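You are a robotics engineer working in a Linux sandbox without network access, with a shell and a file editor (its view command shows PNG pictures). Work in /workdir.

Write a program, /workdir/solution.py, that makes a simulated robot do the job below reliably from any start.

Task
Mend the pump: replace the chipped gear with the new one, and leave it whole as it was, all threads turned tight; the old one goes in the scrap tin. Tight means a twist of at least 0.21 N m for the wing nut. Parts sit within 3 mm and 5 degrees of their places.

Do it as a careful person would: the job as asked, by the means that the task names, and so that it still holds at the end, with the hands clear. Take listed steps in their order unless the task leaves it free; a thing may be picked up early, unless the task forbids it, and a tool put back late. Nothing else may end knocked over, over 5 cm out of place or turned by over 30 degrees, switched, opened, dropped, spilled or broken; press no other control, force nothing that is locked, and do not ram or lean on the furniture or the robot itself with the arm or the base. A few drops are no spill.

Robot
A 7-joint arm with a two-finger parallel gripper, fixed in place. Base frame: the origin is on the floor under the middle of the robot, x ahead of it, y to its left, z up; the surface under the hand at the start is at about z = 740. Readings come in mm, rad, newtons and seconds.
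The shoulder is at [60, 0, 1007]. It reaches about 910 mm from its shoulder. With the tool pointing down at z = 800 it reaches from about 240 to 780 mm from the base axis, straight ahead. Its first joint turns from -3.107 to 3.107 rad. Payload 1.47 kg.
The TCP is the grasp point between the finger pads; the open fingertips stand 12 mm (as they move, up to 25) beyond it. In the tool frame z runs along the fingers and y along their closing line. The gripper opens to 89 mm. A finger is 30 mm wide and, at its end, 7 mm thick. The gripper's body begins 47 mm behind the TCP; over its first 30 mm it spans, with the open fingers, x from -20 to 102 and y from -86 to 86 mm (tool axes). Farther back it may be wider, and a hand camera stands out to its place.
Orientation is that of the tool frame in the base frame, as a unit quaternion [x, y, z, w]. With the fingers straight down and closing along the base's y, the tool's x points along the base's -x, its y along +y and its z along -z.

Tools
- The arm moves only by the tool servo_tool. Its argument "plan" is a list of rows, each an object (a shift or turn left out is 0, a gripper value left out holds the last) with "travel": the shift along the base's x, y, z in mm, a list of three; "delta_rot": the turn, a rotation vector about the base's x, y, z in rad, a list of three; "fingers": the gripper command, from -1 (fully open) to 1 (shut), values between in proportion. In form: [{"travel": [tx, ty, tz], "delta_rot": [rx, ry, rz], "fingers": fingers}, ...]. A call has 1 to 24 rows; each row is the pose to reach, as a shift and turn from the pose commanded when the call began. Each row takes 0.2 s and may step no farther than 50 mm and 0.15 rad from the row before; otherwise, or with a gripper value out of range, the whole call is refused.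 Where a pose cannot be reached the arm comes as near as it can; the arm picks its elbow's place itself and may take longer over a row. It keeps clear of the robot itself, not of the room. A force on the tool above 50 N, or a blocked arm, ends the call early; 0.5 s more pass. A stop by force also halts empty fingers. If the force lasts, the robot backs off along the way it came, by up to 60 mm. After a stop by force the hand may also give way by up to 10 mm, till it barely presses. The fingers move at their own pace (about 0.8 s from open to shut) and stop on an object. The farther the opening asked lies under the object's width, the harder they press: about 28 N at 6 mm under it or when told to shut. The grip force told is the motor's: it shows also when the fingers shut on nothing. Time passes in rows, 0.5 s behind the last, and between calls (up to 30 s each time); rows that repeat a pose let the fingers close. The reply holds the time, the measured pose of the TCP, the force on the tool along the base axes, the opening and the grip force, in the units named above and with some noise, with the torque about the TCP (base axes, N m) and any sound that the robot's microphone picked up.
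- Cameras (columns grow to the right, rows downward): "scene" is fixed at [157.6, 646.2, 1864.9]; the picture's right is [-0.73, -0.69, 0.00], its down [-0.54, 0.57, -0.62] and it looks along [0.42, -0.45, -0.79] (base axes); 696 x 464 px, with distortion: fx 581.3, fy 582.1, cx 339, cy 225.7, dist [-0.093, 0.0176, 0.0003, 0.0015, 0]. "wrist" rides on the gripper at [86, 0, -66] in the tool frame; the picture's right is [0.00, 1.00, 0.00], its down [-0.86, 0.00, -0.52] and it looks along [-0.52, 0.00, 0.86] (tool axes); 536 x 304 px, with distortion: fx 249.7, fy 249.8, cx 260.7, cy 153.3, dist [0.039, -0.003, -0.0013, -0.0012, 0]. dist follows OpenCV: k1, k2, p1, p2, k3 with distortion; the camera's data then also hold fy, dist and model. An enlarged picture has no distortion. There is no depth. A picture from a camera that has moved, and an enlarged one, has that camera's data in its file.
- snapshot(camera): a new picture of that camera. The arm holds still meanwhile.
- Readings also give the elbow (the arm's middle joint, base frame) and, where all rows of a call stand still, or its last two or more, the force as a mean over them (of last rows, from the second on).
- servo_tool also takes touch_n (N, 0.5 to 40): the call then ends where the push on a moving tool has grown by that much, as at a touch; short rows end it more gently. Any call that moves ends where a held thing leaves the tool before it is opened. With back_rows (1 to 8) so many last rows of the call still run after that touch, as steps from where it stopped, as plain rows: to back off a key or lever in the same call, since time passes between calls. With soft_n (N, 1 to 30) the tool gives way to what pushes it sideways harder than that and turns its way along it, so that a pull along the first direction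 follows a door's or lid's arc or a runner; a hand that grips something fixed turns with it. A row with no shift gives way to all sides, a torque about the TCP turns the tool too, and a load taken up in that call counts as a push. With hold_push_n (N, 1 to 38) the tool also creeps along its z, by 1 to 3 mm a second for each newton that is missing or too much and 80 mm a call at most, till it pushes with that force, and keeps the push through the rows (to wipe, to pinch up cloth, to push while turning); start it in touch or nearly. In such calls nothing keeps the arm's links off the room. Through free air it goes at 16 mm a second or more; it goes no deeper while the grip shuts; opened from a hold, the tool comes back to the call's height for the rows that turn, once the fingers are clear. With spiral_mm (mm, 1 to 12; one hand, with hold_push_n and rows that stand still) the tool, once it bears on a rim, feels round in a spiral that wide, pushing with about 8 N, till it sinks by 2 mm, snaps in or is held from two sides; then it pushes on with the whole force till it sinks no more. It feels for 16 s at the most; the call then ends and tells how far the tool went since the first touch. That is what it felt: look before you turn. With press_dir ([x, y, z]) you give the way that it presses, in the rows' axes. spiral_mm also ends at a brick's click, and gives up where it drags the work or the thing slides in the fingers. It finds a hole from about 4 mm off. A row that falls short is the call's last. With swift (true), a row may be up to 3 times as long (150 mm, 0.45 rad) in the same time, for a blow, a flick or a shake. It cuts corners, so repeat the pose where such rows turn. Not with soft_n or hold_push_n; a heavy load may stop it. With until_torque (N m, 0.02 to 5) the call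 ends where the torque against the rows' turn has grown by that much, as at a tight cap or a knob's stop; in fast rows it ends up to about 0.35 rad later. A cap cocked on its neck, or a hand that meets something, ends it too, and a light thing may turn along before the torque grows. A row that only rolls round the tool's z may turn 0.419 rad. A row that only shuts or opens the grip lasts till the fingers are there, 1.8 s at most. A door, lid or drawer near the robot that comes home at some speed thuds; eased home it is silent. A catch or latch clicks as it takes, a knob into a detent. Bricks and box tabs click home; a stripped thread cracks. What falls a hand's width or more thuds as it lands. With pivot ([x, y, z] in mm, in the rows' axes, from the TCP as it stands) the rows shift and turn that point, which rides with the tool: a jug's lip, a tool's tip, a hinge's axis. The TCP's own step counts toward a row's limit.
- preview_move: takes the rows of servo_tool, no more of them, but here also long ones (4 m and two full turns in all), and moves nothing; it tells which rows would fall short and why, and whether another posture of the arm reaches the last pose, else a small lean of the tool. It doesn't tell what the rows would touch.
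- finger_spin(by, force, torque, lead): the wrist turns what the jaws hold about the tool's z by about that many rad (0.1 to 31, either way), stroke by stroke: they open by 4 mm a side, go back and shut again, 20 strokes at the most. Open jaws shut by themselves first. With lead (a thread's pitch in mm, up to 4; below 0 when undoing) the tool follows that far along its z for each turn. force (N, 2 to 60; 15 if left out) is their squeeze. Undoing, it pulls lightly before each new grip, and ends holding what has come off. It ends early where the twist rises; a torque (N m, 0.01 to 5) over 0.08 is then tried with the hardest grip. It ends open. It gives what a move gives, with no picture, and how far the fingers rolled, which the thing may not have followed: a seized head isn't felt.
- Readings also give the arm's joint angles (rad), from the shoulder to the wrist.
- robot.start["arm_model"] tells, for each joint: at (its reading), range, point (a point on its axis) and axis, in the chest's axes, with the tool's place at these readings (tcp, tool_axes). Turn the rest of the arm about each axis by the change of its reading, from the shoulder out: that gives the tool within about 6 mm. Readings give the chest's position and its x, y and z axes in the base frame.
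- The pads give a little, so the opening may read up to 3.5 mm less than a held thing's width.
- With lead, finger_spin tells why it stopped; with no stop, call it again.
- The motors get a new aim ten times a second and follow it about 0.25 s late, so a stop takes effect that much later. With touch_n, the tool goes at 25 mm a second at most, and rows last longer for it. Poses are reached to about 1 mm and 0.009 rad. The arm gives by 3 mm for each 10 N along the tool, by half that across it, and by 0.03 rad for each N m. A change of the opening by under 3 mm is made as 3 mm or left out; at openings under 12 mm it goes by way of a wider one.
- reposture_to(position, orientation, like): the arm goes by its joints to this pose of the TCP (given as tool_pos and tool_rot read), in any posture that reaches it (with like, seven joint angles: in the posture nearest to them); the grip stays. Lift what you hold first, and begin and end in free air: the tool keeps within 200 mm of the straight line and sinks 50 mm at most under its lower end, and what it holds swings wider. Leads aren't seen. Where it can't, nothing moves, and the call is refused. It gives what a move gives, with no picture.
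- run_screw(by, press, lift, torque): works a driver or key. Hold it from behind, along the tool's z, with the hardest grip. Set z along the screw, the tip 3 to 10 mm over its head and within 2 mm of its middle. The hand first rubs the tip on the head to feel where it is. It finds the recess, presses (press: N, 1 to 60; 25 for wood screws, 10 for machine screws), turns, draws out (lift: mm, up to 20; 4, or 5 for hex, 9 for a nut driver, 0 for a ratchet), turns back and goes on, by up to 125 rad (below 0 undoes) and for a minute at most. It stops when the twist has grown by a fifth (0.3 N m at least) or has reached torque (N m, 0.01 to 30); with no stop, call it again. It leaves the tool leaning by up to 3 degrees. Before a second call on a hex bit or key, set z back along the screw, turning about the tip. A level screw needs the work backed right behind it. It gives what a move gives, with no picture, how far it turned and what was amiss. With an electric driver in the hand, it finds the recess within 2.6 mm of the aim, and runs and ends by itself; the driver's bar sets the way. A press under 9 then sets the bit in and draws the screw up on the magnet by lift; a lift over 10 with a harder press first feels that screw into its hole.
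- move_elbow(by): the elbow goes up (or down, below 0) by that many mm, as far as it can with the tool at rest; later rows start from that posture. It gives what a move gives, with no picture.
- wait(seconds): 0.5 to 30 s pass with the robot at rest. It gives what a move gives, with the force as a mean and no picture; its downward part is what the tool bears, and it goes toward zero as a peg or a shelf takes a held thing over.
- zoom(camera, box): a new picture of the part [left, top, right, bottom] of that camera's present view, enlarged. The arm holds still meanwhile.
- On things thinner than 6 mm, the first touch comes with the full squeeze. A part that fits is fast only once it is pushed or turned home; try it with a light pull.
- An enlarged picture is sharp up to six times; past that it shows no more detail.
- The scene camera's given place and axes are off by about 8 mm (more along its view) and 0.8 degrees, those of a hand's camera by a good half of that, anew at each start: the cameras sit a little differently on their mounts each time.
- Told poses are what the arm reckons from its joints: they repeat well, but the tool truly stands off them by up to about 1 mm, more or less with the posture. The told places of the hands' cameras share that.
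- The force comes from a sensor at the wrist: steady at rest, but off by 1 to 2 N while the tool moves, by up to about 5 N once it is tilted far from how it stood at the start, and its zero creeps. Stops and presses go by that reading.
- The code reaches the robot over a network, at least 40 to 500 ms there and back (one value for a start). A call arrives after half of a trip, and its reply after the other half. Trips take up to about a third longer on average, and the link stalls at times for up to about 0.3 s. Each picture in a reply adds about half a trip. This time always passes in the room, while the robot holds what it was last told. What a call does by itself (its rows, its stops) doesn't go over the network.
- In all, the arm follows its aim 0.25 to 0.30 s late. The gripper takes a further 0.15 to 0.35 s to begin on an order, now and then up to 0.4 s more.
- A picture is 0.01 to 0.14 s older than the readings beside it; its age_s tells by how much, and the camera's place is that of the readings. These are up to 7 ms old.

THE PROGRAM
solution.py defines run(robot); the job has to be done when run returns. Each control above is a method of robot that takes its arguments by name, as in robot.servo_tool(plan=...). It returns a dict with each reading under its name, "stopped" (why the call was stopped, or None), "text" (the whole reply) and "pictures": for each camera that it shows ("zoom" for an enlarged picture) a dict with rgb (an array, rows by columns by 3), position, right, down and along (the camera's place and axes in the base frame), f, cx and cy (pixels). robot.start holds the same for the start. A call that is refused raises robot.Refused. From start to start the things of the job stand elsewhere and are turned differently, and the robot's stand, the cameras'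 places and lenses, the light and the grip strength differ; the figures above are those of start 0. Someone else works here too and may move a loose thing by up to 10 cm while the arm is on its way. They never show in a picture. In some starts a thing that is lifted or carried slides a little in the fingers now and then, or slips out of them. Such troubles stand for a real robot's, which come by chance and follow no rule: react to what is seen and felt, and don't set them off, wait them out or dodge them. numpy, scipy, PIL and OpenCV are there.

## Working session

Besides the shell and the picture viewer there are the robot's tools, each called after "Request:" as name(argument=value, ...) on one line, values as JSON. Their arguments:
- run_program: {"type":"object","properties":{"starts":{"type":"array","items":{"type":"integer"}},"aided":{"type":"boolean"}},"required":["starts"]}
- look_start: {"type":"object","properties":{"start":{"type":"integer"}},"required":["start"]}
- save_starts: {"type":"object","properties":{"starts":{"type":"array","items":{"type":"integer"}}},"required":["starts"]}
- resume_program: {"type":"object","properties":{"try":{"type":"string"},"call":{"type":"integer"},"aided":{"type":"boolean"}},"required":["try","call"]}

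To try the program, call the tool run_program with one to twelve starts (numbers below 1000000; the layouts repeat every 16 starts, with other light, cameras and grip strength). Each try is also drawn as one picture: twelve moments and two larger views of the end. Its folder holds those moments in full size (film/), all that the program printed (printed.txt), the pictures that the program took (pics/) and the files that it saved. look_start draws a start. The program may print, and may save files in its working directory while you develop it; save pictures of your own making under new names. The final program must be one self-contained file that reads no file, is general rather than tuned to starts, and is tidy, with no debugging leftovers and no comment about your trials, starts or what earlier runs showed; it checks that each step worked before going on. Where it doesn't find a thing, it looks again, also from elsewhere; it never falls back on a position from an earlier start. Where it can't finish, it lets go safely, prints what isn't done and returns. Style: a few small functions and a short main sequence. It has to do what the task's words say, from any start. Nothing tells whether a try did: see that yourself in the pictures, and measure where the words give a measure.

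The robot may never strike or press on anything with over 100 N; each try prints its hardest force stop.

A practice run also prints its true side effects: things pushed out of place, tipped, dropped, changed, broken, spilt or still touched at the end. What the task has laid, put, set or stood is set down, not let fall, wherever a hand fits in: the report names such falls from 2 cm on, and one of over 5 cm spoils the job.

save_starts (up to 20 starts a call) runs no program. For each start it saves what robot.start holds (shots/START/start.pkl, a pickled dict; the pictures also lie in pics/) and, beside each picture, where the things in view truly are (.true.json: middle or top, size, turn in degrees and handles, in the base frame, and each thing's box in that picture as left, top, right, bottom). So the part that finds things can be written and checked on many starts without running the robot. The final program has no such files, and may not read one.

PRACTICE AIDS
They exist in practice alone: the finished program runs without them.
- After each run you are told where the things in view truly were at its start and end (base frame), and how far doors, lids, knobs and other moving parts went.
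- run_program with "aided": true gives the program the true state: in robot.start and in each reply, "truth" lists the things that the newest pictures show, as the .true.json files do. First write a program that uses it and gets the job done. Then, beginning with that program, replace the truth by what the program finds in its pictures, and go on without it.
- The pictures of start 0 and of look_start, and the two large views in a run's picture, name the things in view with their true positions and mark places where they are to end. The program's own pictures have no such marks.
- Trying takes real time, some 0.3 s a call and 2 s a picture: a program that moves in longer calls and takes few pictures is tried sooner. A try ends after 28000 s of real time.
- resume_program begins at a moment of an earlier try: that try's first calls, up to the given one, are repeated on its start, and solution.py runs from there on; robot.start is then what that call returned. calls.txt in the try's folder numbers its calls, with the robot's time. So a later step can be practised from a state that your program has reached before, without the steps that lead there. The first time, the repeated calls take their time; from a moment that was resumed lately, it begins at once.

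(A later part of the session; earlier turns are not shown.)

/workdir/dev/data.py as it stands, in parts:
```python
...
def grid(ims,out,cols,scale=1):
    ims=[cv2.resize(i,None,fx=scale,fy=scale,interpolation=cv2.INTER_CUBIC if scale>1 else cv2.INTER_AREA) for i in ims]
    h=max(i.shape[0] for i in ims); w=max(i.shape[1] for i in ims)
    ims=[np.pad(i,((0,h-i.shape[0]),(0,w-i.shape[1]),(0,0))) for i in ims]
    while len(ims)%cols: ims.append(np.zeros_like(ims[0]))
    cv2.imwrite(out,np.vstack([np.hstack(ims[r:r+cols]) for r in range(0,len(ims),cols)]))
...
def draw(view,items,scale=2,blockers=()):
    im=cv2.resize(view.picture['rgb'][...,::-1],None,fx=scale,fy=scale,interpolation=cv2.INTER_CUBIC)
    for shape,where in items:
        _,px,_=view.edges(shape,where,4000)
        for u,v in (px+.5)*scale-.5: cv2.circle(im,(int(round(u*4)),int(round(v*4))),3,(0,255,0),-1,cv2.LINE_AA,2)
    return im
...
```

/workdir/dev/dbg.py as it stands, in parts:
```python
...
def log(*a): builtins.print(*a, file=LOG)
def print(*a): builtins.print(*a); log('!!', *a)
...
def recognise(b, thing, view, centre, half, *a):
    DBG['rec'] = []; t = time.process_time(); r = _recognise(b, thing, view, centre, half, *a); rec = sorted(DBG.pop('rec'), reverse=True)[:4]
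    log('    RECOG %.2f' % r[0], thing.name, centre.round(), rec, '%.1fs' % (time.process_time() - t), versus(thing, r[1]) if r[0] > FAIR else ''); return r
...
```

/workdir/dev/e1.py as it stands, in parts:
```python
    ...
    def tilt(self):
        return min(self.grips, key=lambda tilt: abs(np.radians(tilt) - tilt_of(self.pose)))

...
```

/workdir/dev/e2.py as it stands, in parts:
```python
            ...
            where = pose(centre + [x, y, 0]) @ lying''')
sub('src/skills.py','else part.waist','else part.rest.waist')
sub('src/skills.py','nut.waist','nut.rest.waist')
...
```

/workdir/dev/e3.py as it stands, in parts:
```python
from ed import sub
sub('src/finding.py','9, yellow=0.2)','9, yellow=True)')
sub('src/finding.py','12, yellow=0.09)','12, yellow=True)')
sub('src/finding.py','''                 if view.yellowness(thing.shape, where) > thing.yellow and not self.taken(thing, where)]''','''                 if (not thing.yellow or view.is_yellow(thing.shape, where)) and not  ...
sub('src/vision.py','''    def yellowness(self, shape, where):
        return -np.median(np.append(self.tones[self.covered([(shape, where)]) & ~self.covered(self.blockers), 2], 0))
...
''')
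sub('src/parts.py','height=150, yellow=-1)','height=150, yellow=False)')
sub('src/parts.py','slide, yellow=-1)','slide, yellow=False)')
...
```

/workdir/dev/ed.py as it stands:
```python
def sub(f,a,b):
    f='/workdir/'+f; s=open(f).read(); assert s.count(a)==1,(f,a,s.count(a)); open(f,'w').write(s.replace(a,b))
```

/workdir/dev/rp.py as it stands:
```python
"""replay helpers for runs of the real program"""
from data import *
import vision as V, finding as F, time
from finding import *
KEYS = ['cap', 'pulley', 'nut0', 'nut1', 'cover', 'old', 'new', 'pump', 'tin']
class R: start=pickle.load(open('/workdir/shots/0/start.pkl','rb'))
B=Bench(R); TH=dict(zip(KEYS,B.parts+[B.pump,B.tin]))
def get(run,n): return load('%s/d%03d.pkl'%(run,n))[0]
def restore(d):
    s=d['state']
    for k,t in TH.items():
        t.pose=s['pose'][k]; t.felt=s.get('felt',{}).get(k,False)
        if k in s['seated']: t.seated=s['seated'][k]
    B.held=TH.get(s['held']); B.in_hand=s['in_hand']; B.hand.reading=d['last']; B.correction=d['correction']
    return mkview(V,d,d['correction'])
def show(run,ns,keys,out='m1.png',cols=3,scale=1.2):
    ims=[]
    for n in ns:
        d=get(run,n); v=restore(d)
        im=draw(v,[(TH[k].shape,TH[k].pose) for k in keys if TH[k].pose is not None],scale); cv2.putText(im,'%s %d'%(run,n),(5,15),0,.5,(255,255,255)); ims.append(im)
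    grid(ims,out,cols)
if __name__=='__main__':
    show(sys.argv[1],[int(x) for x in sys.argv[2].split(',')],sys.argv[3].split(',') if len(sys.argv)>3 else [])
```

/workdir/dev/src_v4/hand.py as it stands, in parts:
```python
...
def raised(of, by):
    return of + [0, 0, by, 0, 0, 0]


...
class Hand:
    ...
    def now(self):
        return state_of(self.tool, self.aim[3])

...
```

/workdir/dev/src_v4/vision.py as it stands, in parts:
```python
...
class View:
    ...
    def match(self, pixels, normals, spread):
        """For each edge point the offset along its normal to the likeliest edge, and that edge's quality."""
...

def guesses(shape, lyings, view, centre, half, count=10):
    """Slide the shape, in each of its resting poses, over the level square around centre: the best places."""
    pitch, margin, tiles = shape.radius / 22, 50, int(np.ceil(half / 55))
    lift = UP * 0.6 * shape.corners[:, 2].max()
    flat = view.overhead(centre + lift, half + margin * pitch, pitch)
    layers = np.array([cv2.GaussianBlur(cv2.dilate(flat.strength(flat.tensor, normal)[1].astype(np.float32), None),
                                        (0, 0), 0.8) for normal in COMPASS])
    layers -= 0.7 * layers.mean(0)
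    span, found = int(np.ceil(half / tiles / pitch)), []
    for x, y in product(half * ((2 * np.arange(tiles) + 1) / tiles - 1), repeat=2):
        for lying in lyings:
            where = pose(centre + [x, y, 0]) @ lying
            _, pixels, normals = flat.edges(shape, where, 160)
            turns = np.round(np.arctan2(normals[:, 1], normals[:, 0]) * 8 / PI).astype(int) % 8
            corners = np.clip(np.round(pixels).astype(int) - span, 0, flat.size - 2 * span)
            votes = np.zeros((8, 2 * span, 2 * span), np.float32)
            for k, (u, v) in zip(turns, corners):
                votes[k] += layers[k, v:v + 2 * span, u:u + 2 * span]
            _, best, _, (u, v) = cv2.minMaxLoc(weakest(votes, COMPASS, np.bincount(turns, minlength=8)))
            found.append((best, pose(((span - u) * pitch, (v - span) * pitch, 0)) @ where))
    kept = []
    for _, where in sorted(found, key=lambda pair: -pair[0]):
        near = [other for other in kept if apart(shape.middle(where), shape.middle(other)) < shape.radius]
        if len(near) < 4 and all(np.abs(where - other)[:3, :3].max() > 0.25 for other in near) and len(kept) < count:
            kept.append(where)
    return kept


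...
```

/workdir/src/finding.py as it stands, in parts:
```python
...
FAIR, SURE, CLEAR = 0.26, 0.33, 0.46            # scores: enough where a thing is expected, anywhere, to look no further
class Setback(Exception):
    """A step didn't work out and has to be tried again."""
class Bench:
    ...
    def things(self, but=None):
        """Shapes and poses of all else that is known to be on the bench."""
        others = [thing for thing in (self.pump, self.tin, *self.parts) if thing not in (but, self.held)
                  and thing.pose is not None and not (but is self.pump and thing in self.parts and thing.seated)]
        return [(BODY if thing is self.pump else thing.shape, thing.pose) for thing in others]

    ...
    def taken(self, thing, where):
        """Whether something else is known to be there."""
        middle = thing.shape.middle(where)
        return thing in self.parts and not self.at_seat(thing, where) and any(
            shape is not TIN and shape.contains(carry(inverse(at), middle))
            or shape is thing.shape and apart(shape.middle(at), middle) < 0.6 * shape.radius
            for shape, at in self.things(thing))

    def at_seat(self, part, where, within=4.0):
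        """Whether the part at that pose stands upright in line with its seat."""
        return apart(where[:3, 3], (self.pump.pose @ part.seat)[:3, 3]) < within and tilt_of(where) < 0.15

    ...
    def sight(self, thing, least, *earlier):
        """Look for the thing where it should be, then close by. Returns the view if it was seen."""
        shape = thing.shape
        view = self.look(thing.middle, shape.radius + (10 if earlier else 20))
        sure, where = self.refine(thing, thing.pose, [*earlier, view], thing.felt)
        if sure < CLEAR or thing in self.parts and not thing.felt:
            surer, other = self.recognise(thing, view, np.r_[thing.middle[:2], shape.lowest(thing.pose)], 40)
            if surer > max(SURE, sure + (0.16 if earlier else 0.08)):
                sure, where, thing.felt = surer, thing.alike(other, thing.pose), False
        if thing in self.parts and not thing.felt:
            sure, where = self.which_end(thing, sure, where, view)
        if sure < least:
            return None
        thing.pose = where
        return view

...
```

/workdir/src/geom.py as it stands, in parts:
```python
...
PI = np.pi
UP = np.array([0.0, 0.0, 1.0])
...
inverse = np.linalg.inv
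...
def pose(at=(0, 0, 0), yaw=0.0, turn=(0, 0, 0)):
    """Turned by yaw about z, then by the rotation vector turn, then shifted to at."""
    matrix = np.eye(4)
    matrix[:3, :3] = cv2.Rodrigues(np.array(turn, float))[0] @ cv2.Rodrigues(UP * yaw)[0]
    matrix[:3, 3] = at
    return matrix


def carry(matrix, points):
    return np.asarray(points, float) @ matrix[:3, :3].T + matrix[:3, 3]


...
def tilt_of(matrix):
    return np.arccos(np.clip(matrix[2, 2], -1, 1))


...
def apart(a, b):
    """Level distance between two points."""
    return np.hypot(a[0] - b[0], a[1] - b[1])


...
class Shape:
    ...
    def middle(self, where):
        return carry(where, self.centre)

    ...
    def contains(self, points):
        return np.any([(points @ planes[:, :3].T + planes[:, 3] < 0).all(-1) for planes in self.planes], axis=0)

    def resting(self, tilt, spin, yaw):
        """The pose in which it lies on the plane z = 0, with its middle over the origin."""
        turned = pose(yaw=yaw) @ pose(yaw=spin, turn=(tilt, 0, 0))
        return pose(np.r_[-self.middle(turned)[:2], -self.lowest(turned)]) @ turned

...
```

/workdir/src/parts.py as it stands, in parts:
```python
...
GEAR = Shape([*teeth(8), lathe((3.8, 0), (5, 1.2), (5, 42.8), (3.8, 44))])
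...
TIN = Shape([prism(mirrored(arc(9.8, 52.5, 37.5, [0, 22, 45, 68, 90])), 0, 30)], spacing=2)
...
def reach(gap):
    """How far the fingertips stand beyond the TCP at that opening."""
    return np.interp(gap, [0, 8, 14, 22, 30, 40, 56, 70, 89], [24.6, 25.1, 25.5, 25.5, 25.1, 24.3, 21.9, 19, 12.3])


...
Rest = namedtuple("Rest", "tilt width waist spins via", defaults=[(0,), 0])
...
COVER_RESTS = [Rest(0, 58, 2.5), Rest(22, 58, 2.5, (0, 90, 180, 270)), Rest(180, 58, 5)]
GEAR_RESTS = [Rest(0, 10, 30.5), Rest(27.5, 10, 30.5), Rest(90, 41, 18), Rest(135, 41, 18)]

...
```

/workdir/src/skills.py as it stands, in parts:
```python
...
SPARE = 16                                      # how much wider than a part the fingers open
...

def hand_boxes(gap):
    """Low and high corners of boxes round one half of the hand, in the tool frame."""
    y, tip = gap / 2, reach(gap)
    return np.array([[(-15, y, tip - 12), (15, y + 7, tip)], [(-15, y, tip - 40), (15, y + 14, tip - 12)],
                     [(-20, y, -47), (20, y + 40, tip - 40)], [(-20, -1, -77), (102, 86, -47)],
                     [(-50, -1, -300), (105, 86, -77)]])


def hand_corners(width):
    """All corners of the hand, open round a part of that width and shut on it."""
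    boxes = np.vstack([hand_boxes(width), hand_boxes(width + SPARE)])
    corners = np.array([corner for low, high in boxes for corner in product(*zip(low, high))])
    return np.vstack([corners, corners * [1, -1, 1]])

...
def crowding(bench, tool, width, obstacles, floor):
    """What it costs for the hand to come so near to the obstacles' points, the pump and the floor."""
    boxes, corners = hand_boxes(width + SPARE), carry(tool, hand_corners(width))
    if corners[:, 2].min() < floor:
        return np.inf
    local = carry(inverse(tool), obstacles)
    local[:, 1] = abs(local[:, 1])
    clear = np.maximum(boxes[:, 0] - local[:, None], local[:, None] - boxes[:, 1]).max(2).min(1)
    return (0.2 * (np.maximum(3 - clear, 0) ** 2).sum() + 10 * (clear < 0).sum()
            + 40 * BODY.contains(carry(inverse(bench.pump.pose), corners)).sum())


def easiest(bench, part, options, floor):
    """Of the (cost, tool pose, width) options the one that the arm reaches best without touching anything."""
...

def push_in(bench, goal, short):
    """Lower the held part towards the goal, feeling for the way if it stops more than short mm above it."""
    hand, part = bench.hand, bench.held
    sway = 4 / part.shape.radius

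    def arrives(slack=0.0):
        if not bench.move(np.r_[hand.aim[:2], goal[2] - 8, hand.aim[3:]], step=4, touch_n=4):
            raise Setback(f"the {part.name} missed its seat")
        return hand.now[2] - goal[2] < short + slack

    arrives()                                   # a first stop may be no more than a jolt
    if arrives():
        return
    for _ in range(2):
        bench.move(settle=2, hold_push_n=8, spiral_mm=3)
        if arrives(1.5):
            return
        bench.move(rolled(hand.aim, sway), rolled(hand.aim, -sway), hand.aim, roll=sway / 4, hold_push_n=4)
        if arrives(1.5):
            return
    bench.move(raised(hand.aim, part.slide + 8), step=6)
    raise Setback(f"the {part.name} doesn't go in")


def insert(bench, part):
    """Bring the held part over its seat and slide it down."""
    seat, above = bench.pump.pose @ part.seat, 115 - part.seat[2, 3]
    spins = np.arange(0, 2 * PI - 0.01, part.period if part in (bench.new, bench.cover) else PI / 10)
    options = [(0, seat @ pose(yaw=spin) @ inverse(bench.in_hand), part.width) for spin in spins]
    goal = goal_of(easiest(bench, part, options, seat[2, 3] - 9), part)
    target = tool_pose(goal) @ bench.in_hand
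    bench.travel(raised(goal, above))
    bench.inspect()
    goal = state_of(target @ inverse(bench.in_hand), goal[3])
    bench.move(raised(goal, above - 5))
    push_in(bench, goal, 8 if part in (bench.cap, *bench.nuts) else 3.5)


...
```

```bash
cd /workdir/dev; export PYTHONDONTWRITEBYTECODE=1; cat > t23.py <<'E'
"""gear in the pocket: which lyings / perches recognise it"""
from rp import *
import re
def cases():
    for s,k in ((104,1),(108,2),(109,2),(106,3)):
        run='026_start%d'%s; L=open('/workdir/runs/%s/log.txt'%run).read().split('===== again chipped gear %d'%k)[1].split('\n'); z=None; n=0
        for l in L:
            m=re.match(r'#\d+ zoom d(\d+)',l)
            if m: z=int(m.group(1))
            m=re.match(r'\s+RECOG \S+ chipped gear \[\s*(\S+)\s+(\S+)\s+(\S+)\]',l)
            if m:
                c=np.array([float(x) for x in m.groups()]); d=get(run,z); p=d['state']['pose']['pump']; loc=carry(inverse(p),c)
                if abs(loc-(-18,0,25)).max()<2:
                    yield run,z,c; n+=1
                    if n==3: break
B.taken=lambda *a: False
ims=[]
for run,z,c in cases():
    d=get(run,z); v=restore(d); t=[t for t in d['truth'] if t['name']=='chipped gear'][0]
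    g=TH['old']; out=[]
    for tilts in ((0,27.5,90,135),(0,27.5,48,90,135)):
        lyings=[GEAR.resting(np.radians(a),0,y) for a in tilts for y in np.arange(0,2*PI if a else 0.6,PI/20)]
        g.lyings=lyings
        for dz in (-7,0):
            sure,w=B.recognise(g,v,c+UP*dz,40); out.append('%.2f t%3.0f e%4.1f'%(sure,np.degrees(tilt_of(w)),np.linalg.norm(GEAR.middle(w)-t['centre'])))
    print(run,z,t['tilt'],' | '.join(out))
    ims.append(draw(v,[(GEAR,w)],1.0)[:,80:456])
grid(ims,'m1.png',3)
E
python t23.py
```

```text
026_start104 380 55 0.27 t128 e 6.9 | 0.14 t 85 e30.3 | 0.27 t128 e 6.9 | 0.14 t 85 e30.3
026_start104 398 55 0.27 t 95 e11.9 | 0.29 t 25 e37.7 | 0.44 t 54 e 1.4 | 0.44 t 54 e 2.1
026_start104 417 55 0.20 t 29 e 8.8 | 0.16 t 22 e28.7 | 0.36 t 53 e 5.8 | 0.36 t 54 e 2.4
026_start108 246 67 0.19 t 86 e27.5 | 0.18 t 88 e 3.0 | 0.19 t 86 e27.5 | 0.18 t 88 e 3.0
026_start108 265 67 0.13 t 29 e 9.8 | 0.11 t 26 e37.4 | 0.13 t 29 e 9.8 | 0.12 t 49 e27.5
026_start108 283 67 0.24 t 91 e21.6 | 0.21 t 90 e18.5 | 0.24 t 91 e21.6 | 0.21 t 90 e18.5
026_start109 343 70 0.16 t 28 e35.5 | 0.20 t 23 e35.3 | 0.16 t 28 e35.5 | 0.20 t 23 e35.3
026_start109 361 70 0.27 t 27 e34.0 | 0.23 t 30 e34.3 | 0.27 t 27 e34.0 | 0.25 t 45 e34.9
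026_start109 380 70 0.37 t  0 e31.3 | 0.35 t  0 e29.7 | 0.37 t  0 e31.3 | 0.35 t  0 e29.7
026_start106 278 137 0.29 t136 e 3.7 | 0.29 t137 e 3.1 | 0.29 t136 e 3.7 | 0.29 t137 e 3.1
026_start106 296 137 0.26 t 25 e41.5 | 0.26 t 25 e43.6 | 0.26 t 25 e41.5 | 0.26 t 25 e43.6
026_start106 315 137 0.37 t  0 e37.1 | 0.35 t  0 e36.2 | 0.37 t  0 e37.1 | 0.35 t  0 e36.2
```

View /workdir/dev/m1.png

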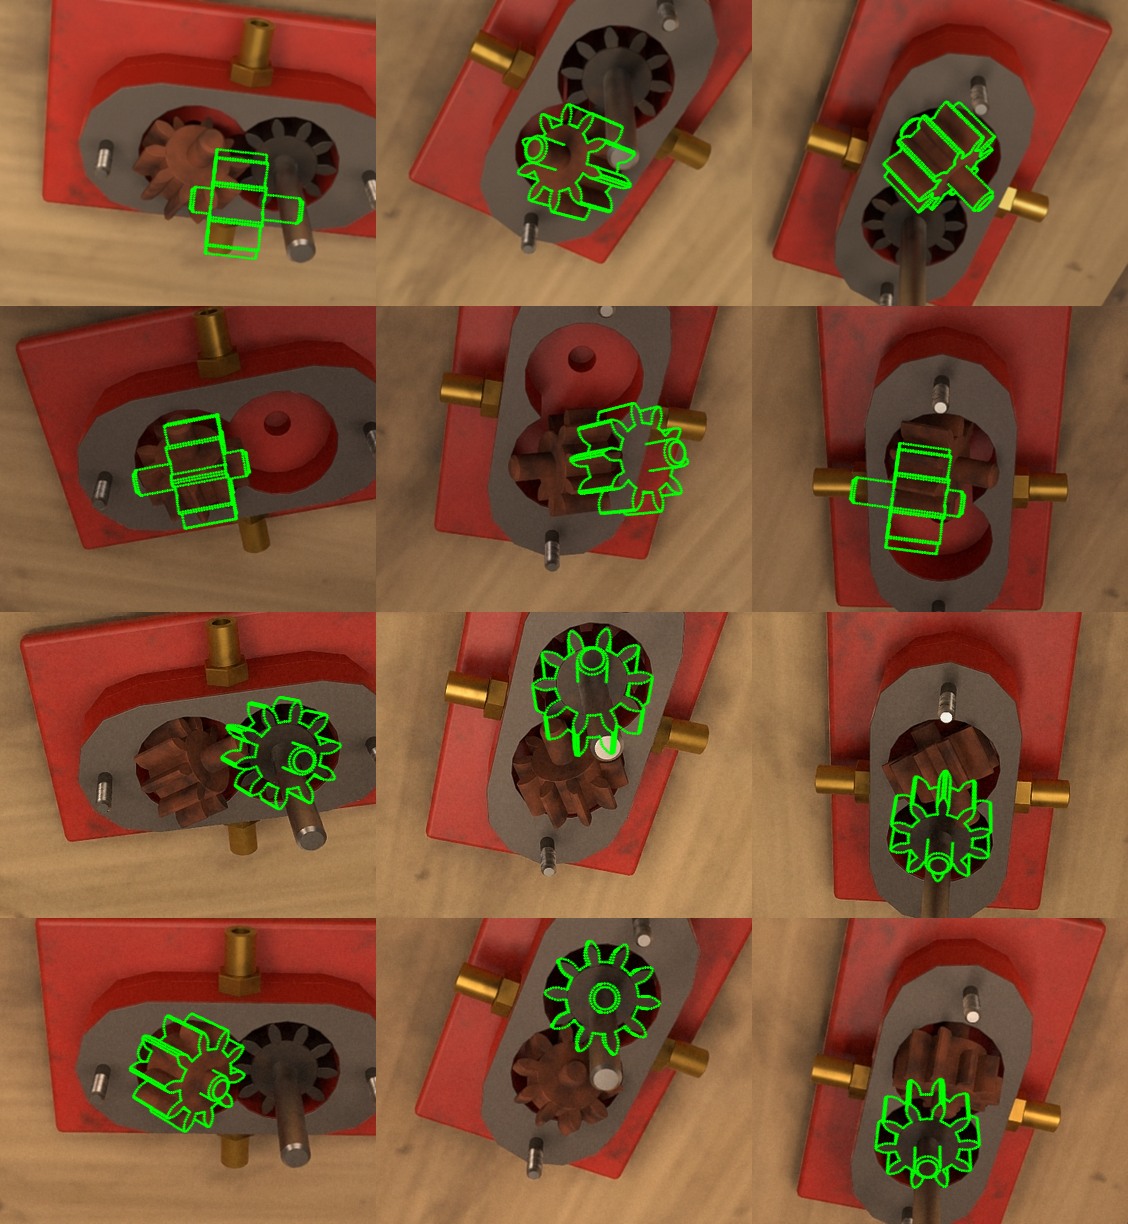

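```bash
cd /workdir/dev; export PYTHONDONTWRITEBYTECODE=1; python - <<'E'
import re
s=open('t23.py').read()
s=s.replace("B.taken=lambda *a: False","B.taken=lambda t,w: apart(GEAR.middle(w),carry(TH['pump'].pose,(18,0,0)))<20")
s=s.replace("((0,27.5,90,135),(0,27.5,48,90,135))","((0,27.5,60,90,135),(0,27.5,50,70,90,112,135))").replace("for dz in (-7,0):","for dz,h in ((-4,40),(-4,8)):").replace("c+UP*dz,40)","c+UP*dz,h)").replace("sure,w=B.recognise(g,v,c+UP*dz,h);","sure,w=B.recognise(g,v,c+UP*dz,h); w=pose() if w is None else w;")
open('t23.py','w').write(s)
E
python t23.py
```

```text
026_start104 380 55 0.19 t 94 e30.1 | 0.23 t 27 e 4.8 | 0.19 t 94 e30.1 | 0.10 t 70 e 5.5
026_start104 398 55 0.24 t 95 e 9.2 | 0.44 t 55 e 2.3 | 0.35 t 52 e 3.2 | 0.35 t 52 e 3.2
026_start104 417 55 0.26 t130 e 7.5 | 0.21 t 64 e 1.0 | 0.43 t 55 e 3.8 | 0.35 t 54 e 3.8
026_start108 246 67 0.17 t 87 e43.9 | 0.35 t 64 e 3.3 | 0.17 t 87 e43.9 | 0.19 t 90 e 5.8
026_start108 265 67 0.13 t 30 e 8.9 | 0.12 t 29 e 8.7 | 0.13 t 30 e 8.9 | 0.12 t 29 e 8.7
026_start108 283 67 0.30 t 65 e 1.7 | 0.30 t 65 e 1.7 | 0.25 t 92 e20.8 | 0.28 t 69 e 3.2
026_start109 343 70 0.18 t 84 e 4.8 | 0.18 t 84 e 4.8 | 0.37 t 69 e 2.2 | 0.37 t 69 e 2.2
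026_start109 361 70 0.16 t 59 e38.8 | 0.15 t 62 e 7.5 | 0.15 t 68 e19.1 | 0.11 t  0 e 9.2
026_start109 380 70 0.41 t 70 e 3.2 | 0.41 t 70 e 3.2 | 0.43 t 71 e 1.1 | 0.43 t 71 e 1.1
026_start106 278 137 0.29 t137 e 3.2 | 0.29 t137 e 3.2 | 0.29 t137 e 3.2 | 0.29 t137 e 3.2
026_start106 296 137 0.14 t 60 e54.5 | 0.10 t  0 e 5.9 | 0.14 t 65 e34.0 | 0.10 t  0 e 5.9
026_start106 315 137 0.16 t 62 e32.5 | 0.13 t 92 e 4.2 | 0.17 t 70 e11.7 | 0.16 t 70 e11.1
```

View /workdir/dev/m1.png

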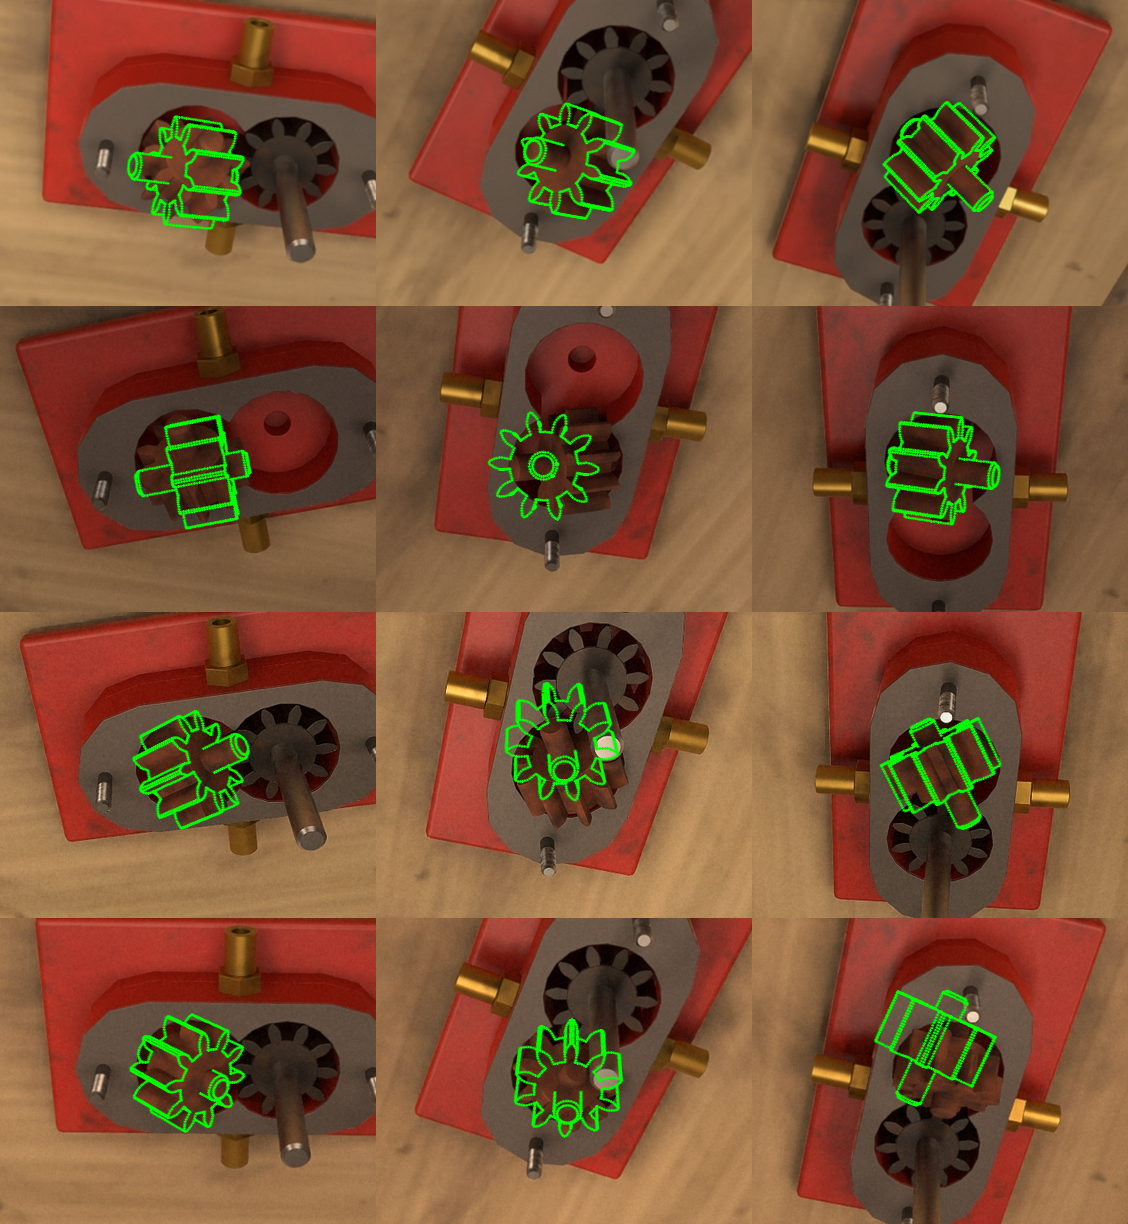

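```bash
cd /workdir/dev; export PYTHONDONTWRITEBYTECODE=1; cp -r ../src src_v5; cat > t9.py <<'E'
from ed import sub
sub('src/parts.py','''GEAR_RESTS = [Rest(0, 10, 30.5), Rest(27.5, 10, 30.5), Rest(90, 41, 18), Rest(135, 41, 18)]''',
'''GEAR_RESTS = [Rest(0, 10, 30.5), Rest(27.5, 10, 30.5), Rest(52, 10, 39, (0, 18)), Rest(70, 10, 39, (0, 18)),
              Rest(90, 41, 18), Rest(135, 41, 18, (0, 18))]''')
sub('src/skills.py','''def hand_boxes(gap):
    """Low and high corners of boxes round one half of the hand, in the tool frame."""
    y, tip = gap / 2, reach(gap)
    return np.array([[(-15, y, tip - 12), (15, y + 7, tip)], [(-15, y, tip - 40), (15, y + 14, tip - 12)],
                     [(-20, y, -47), (20, y + 40, tip - 40)], [(-20, -1, -77), (102, 86, -47)],
                     [(-50, -1, -300), (105, 86, -77)]])


def hand_corners(width):
    """All corners of the hand, open round a part of that width and shut on it."""
    boxes = np.vstack([hand_boxes(width), hand_boxes(width + SPARE)])
    corners = np.array([corner for low, high in boxes for corner in product(*zip(low, high))])
''','''def hand_boxes(width):
    """Low and high corners of the room that one half of the hand needs to shut on that width, in the tool frame."""
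    shut, wide, tip = width / 2, (width + SPARE) / 2, reach(width)
    return np.array([[(-15, shut, tip - 12), (15, wide + 7, tip)], [(-15, shut, tip - 40), (15, wide + 14, tip - 12)],
                     [(-20, shut, -47), (20, wide + 40, tip - 40)], [(-20, -1, -77), (102, 86, -47)],
                     [(-50, -1, -300), (105, 86, -77)]])


def hand_corners(width):
    corners = np.array([corner for low, high in hand_boxes(width) for corner in product(*zip(low, high))])
''')
sub('src/skills.py','boxes, corners = hand_boxes(width + SPARE), carry','boxes, corners = hand_boxes(width), carry')
sub('src/skills.py','''def push_in(bench, goal, short):
    """Lower the held part towards the goal, feeling for the way if it stops more than short mm above it."""''','''def push_in(bench, height):
    """Lower the held part till it rests with the hand below that height, feeling for the way if it stops above."""''')
sub('src/skills.py','''np.r_[hand.aim[:2], goal[2] - 8, hand.aim[3:]], step=4, touch_n=4):
            raise Setback(f"the {part.name} missed its seat")
        return hand.now[2] - goal[2] < short + slack''','''raised(hand.aim, height - 14 - hand.aim[2]), step=4, touch_n=4):
            raise Setback(f"the {part.name} missed its seat")
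        return hand.now[2] < height + slack''')
sub('src/skills.py','''    seat, above = bench.pump.pose @ part.seat, 115 - part.seat[2, 3]
''','''    proud = 8 if part in (bench.cap, *bench.nuts) else 3.5      # how high over its seat it may come to rest
    seat, above = pose(UP * proud) @ bench.pump.pose @ part.seat, 115 - proud - part.seat[2, 3]
''')
sub('src/skills.py','''easiest(bench, part, options, seat[2, 3] - 9), part)''','''easiest(bench, part, options, bench.pump.pose[2, 3]), part)''')
sub('src/skills.py','''    push_in(bench, goal, 8 if part in (bench.cap, *bench.nuts) else 3.5)''','''    push_in(bench, goal[2])''')
sub('src/finding.py','''        middle = thing.shape.middle(where)
        return thing in self.parts and not self.at_seat(thing, where) and any(
            shape is not TIN and shape.contains(carry(inverse(at), middle))
            or shape is thing.shape and apart(shape.middle(at), middle) < 0.6 * shape.radius
            for shape, at in self.things(thing))
''','''        middle, radius = thing.shape.middle(where), thing.shape.radius
        if thing not in self.parts or apart(middle, (self.pump.pose @ thing.seat)[:3, 3]) < 0.35 * radius:
            return False
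        return any(shape is not TIN and shape.contains(carry(inverse(at), middle))
                   or shape is thing.shape and apart(shape.middle(at), middle) < 0.6 * radius
                   for shape, at in self.things(thing))
''')
sub('src/finding.py','''        if sure < least:
            return None''','''        if sure < least or self.taken(thing, where):
            return None''')
E
python t9.py; python - <<'E'
s=open('t23.py').read()
a=s.index('B.taken=');b=s.index('\n',a); s=s[:a]+s[b:]
s=s.replace("for tilts in ((0,27.5,60,90,135),(0,27.5,50,70,90,112,135)):","for tilts in [()]:").replace("        g.lyings=lyings\n","").replace("((-4,40),(-4,8))","((-11,40),(0,40),(-4,40))")
open('t23.py','w').write(s)
E
time python t23.py; grep -l "new gear" t*.py
```

```text
026_start104 380 55 0.43 t 54 e 2.0 | 0.44 t 54 e 4.2 | 0.44 t 54 e 3.1
026_start104 398 55 0.43 t 55 e 2.6 | 0.44 t 54 e 1.5 | 0.45 t 54 e 1.6
026_start104 417 55 0.43 t 55 e 4.4 | 0.43 t 55 e 1.7 | 0.43 t 55 e 2.6
026_start108 246 67 0.38 t 65 e 2.0 | 0.20 t 84 e27.8 | 0.37 t 65 e 2.7
026_start108 265 67 0.34 t 66 e 1.6 | 0.35 t 66 e 4.0 | 0.32 t 66 e 2.6
026_start108 283 67 0.17 t 73 e 4.3 | 0.24 t 71 e 1.1 | 0.21 t 72 e 4.0
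026_start109 343 70 0.39 t 69 e 3.6 | 0.36 t 69 e 1.9 | 0.37 t 69 e 2.2
026_start109 361 70 0.44 t 69 e 1.8 | 0.19 t 68 e11.8 | 0.23 t 67 e12.5
026_start109 380 70 0.40 t 70 e 5.1 | 0.42 t 71 e 0.8 | 0.43 t 71 e 1.1
026_start106 278 137 0.28 t136 e 6.3 | 0.23 t 44 e10.6 | 0.29 t137 e 3.2
026_start106 296 137 0.18 t 65 e32.3 | 0.18 t 66 e39.4 | 0.14 t 53 e40.7
026_start106 315 137 0.14 t 67 e 4.8 | 0.16 t 70 e13.9 | 0.17 t 70 e11.7
t12.py
t16.py
t18.py
t20.py
t22.py
t3.py
t4.py
t5.py
t6.py
real	0m47.231s
user	0m47.059s
sys	0m0.080s
```

```bash
cd /workdir; ls runs | sed 's/_start.*//' | uniq -c | tr '\n' ' '; du -sh runs; df -h . | tail -1; for r in 017 018 019 020 021 022; do echo $r $(ls runs/${r}_*/d001.pkl 2>/dev/null | wc -l) $(grep -h 'RECOG.*gear' runs/${r}_*/log.txt 2>/dev/null| wc -l); done
```

```text
      1 002       1 003       1 004       1 006       1 007       1 008       1 009       1 010       1 011      12 012       1 013      12 014       2 015       4 016       4 017       4 018       4 019       8 020       8 021      12 022       6 023       6 024       6 025       6 026 13G	runs
/dev/vda        252G   15G   67G  18% /
017 4 181
018 4 728
019 4 141
020 8 105
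021 8 85
022 12 138
```

```bash
cd /workdir/dev; export PYTHONDONTWRITEBYTECODE=1; cat > t24.py <<'E'
"""recorded gear recognitions: old lyings against new"""
from rp import *
import re, glob
new=TH['new'].lyings
old=[GEAR.resting(np.radians(a),0,y) for a in (0,27.5,90,135) for y in np.arange(0,2*PI if a else PI/5+.01,PI/20)]
rows=[]
for f in sorted(glob.glob('/workdir/runs/%s_*/log.txt'%sys.argv[1])):
    run=f.split('/')[-2]; z=None
    for l in open(f):
        m=re.match(r'#\d+ zoom d(\d+)',l)
        if m: z=int(m.group(1))
        m=re.match(r'\s+RECOG (\S+) (new|chipped) gear \[\s*(\S+)\s+(\S+)\s+(\S+)\]',l)
        if not m: continue
        c=np.array([float(x) for x in m.groups()[2:]]); d=get(run,z)
        ts=[t for t in d['truth'] or [] if t['name']==m.group(2)+' gear' and apart(t['centre'],c)<45]
        if not ts: continue
        v=restore(d); g=TH['new' if m.group(2)=='new' else 'old']; out=[]
        for ly in (old,new):
            g.lyings=ly; sure,w=B.recognise(g,v,c,40)
            out+=[sure, np.inf if w is None else np.linalg.norm(GEAR.middle(w)-ts[0]['centre']), -1 if w is None else np.degrees(tilt_of(w))]
        rows.append(out)
        if abs(out[0]-out[3])>0.04 or out[4]>8: print(run,z,ts[0]['tilt'],np.round(out,2),flush=True)
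rows=np.array(rows); print(len(rows),'good old',((rows[:,0]>FAIR)&(rows[:,1]<8)).sum(),'new',((rows[:,3]>FAIR)&(rows[:,4]<8)).sum())
E
(python t24.py 022 > o1.txt 2>&1 &  python t24.py '02[01]' > o2.txt 2>&1; wait); cat o1.txt o2.txt
```

```text
022_start91 63 0 [ 0.45  4.85  0.    0.28  2.97 21.72]
022_start92 46 0 [ 0.46  3.41  0.    0.29  3.38 22.02]
022_start96 53 0 [ 0.45  4.07  0.    0.25  2.13 28.53]
71 good old 70 new 69
021_start81 76 27 [ 0.09 25.43 22.47  0.18 47.95 71.57]
021_start81 78 27 [ 0.24  3.31 25.33  0.19  5.69 50.38]
021_start81 79 27 [ 0.42  3.15 26.55  0.18 10.26 69.94]
108 good old 104 new 103
```

```bash
cd /workdir/dev; export PYTHONDONTWRITEBYTECODE=1; cat > t9.py <<'E'
from ed import sub
sub('src/vision.py','''def guesses(shape, lyings, view, centre, half, count=10):
    """Slide the shape, in each of its resting poses, over the level square around centre: the best places."""''','''def guesses(shape, lyings, view, centre, half):
    """Slide the shape, in each of its resting poses, over the level square around centre: the best places."""''')
sub('src/vision.py','''    kept = []
    for _, where in sorted(found, key=lambda pair: -pair[0]):
        near = [other for other in kept if apart(shape.middle(where), shape.middle(other)) < shape.radius]
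        if len(near) < 4 and all(np.abs(where - other)[:3, :3].max() > 0.25 for other in near) and len(kept) < count:
            kept.append(where)
    return kept
''','''    return varied(shape, [where for _, where in sorted(found, key=lambda pair: -pair[0])])
''')
sub('src/vision.py','''def guesses(shape''','''def varied(shape, poses):
    """The first dozen poses that differ: four at any one place, and more only of another tilt."""
    kept = []
    for where in poses:
        near = [other for other in kept if apart(shape.middle(where), shape.middle(other)) < shape.radius]
        if len(near) < 4 or all(abs(tilt_of(where) - tilt_of(other)) > 0.1 for other in near):
            kept += [where] if all(np.abs(where - other)[:3, :3].max() > 0.25 for other in near) else []
        if len(kept) == 12:
            break
    return kept


def guesses(shape''')
E
python t9.py; (python t24.py 022 > o1.txt 2>&1 &  (python t24.py '02[01]' ; python t23.py) > o2.txt 2>&1; wait); cat o1.txt o2.txt
```

```text
71 good old 71 new 71
021_start81 76 27 [ 0.13  6.29 25.82  0.18 47.95 71.57]
108 good old 105 new 105
026_start104 380 55 0.43 t 54 e 2.0 | 0.44 t 54 e 4.2 | 0.44 t 54 e 3.1
026_start104 398 55 0.43 t 55 e 2.6 | 0.44 t 54 e 1.5 | 0.45 t 54 e 1.6
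026_start104 417 55 0.43 t 55 e 4.4 | 0.43 t 55 e 1.7 | 0.43 t 55 e 2.6
026_start108 246 67 0.38 t 65 e 2.0 | 0.20 t 84 e27.8 | 0.37 t 65 e 2.7
026_start108 265 67 0.34 t 66 e 1.6 | 0.35 t 66 e 4.0 | 0.32 t 66 e 2.6
026_start108 283 67 0.17 t 73 e 4.3 | 0.24 t 71 e 1.1 | 0.22 t 61 e 2.4
026_start109 343 70 0.39 t 69 e 3.6 | 0.36 t 69 e 1.9 | 0.37 t 69 e 2.2
026_start109 361 70 0.44 t 69 e 1.8 | 0.19 t 68 e11.8 | 0.23 t 67 e12.5
026_start109 380 70 0.40 t 70 e 5.1 | 0.42 t 71 e 0.8 | 0.43 t 71 e 1.1
026_start106 278 137 0.28 t136 e 6.3 | 0.23 t 44 e10.6 | 0.29 t137 e 3.2
026_start106 296 137 0.18 t 65 e32.3 | 0.18 t 66 e39.4 | 0.14 t 53 e40.7
026_start106 315 137 0.14 t 67 e 4.8 | 0.16 t 70 e13.9 | 0.17 t 70 e11.7
```

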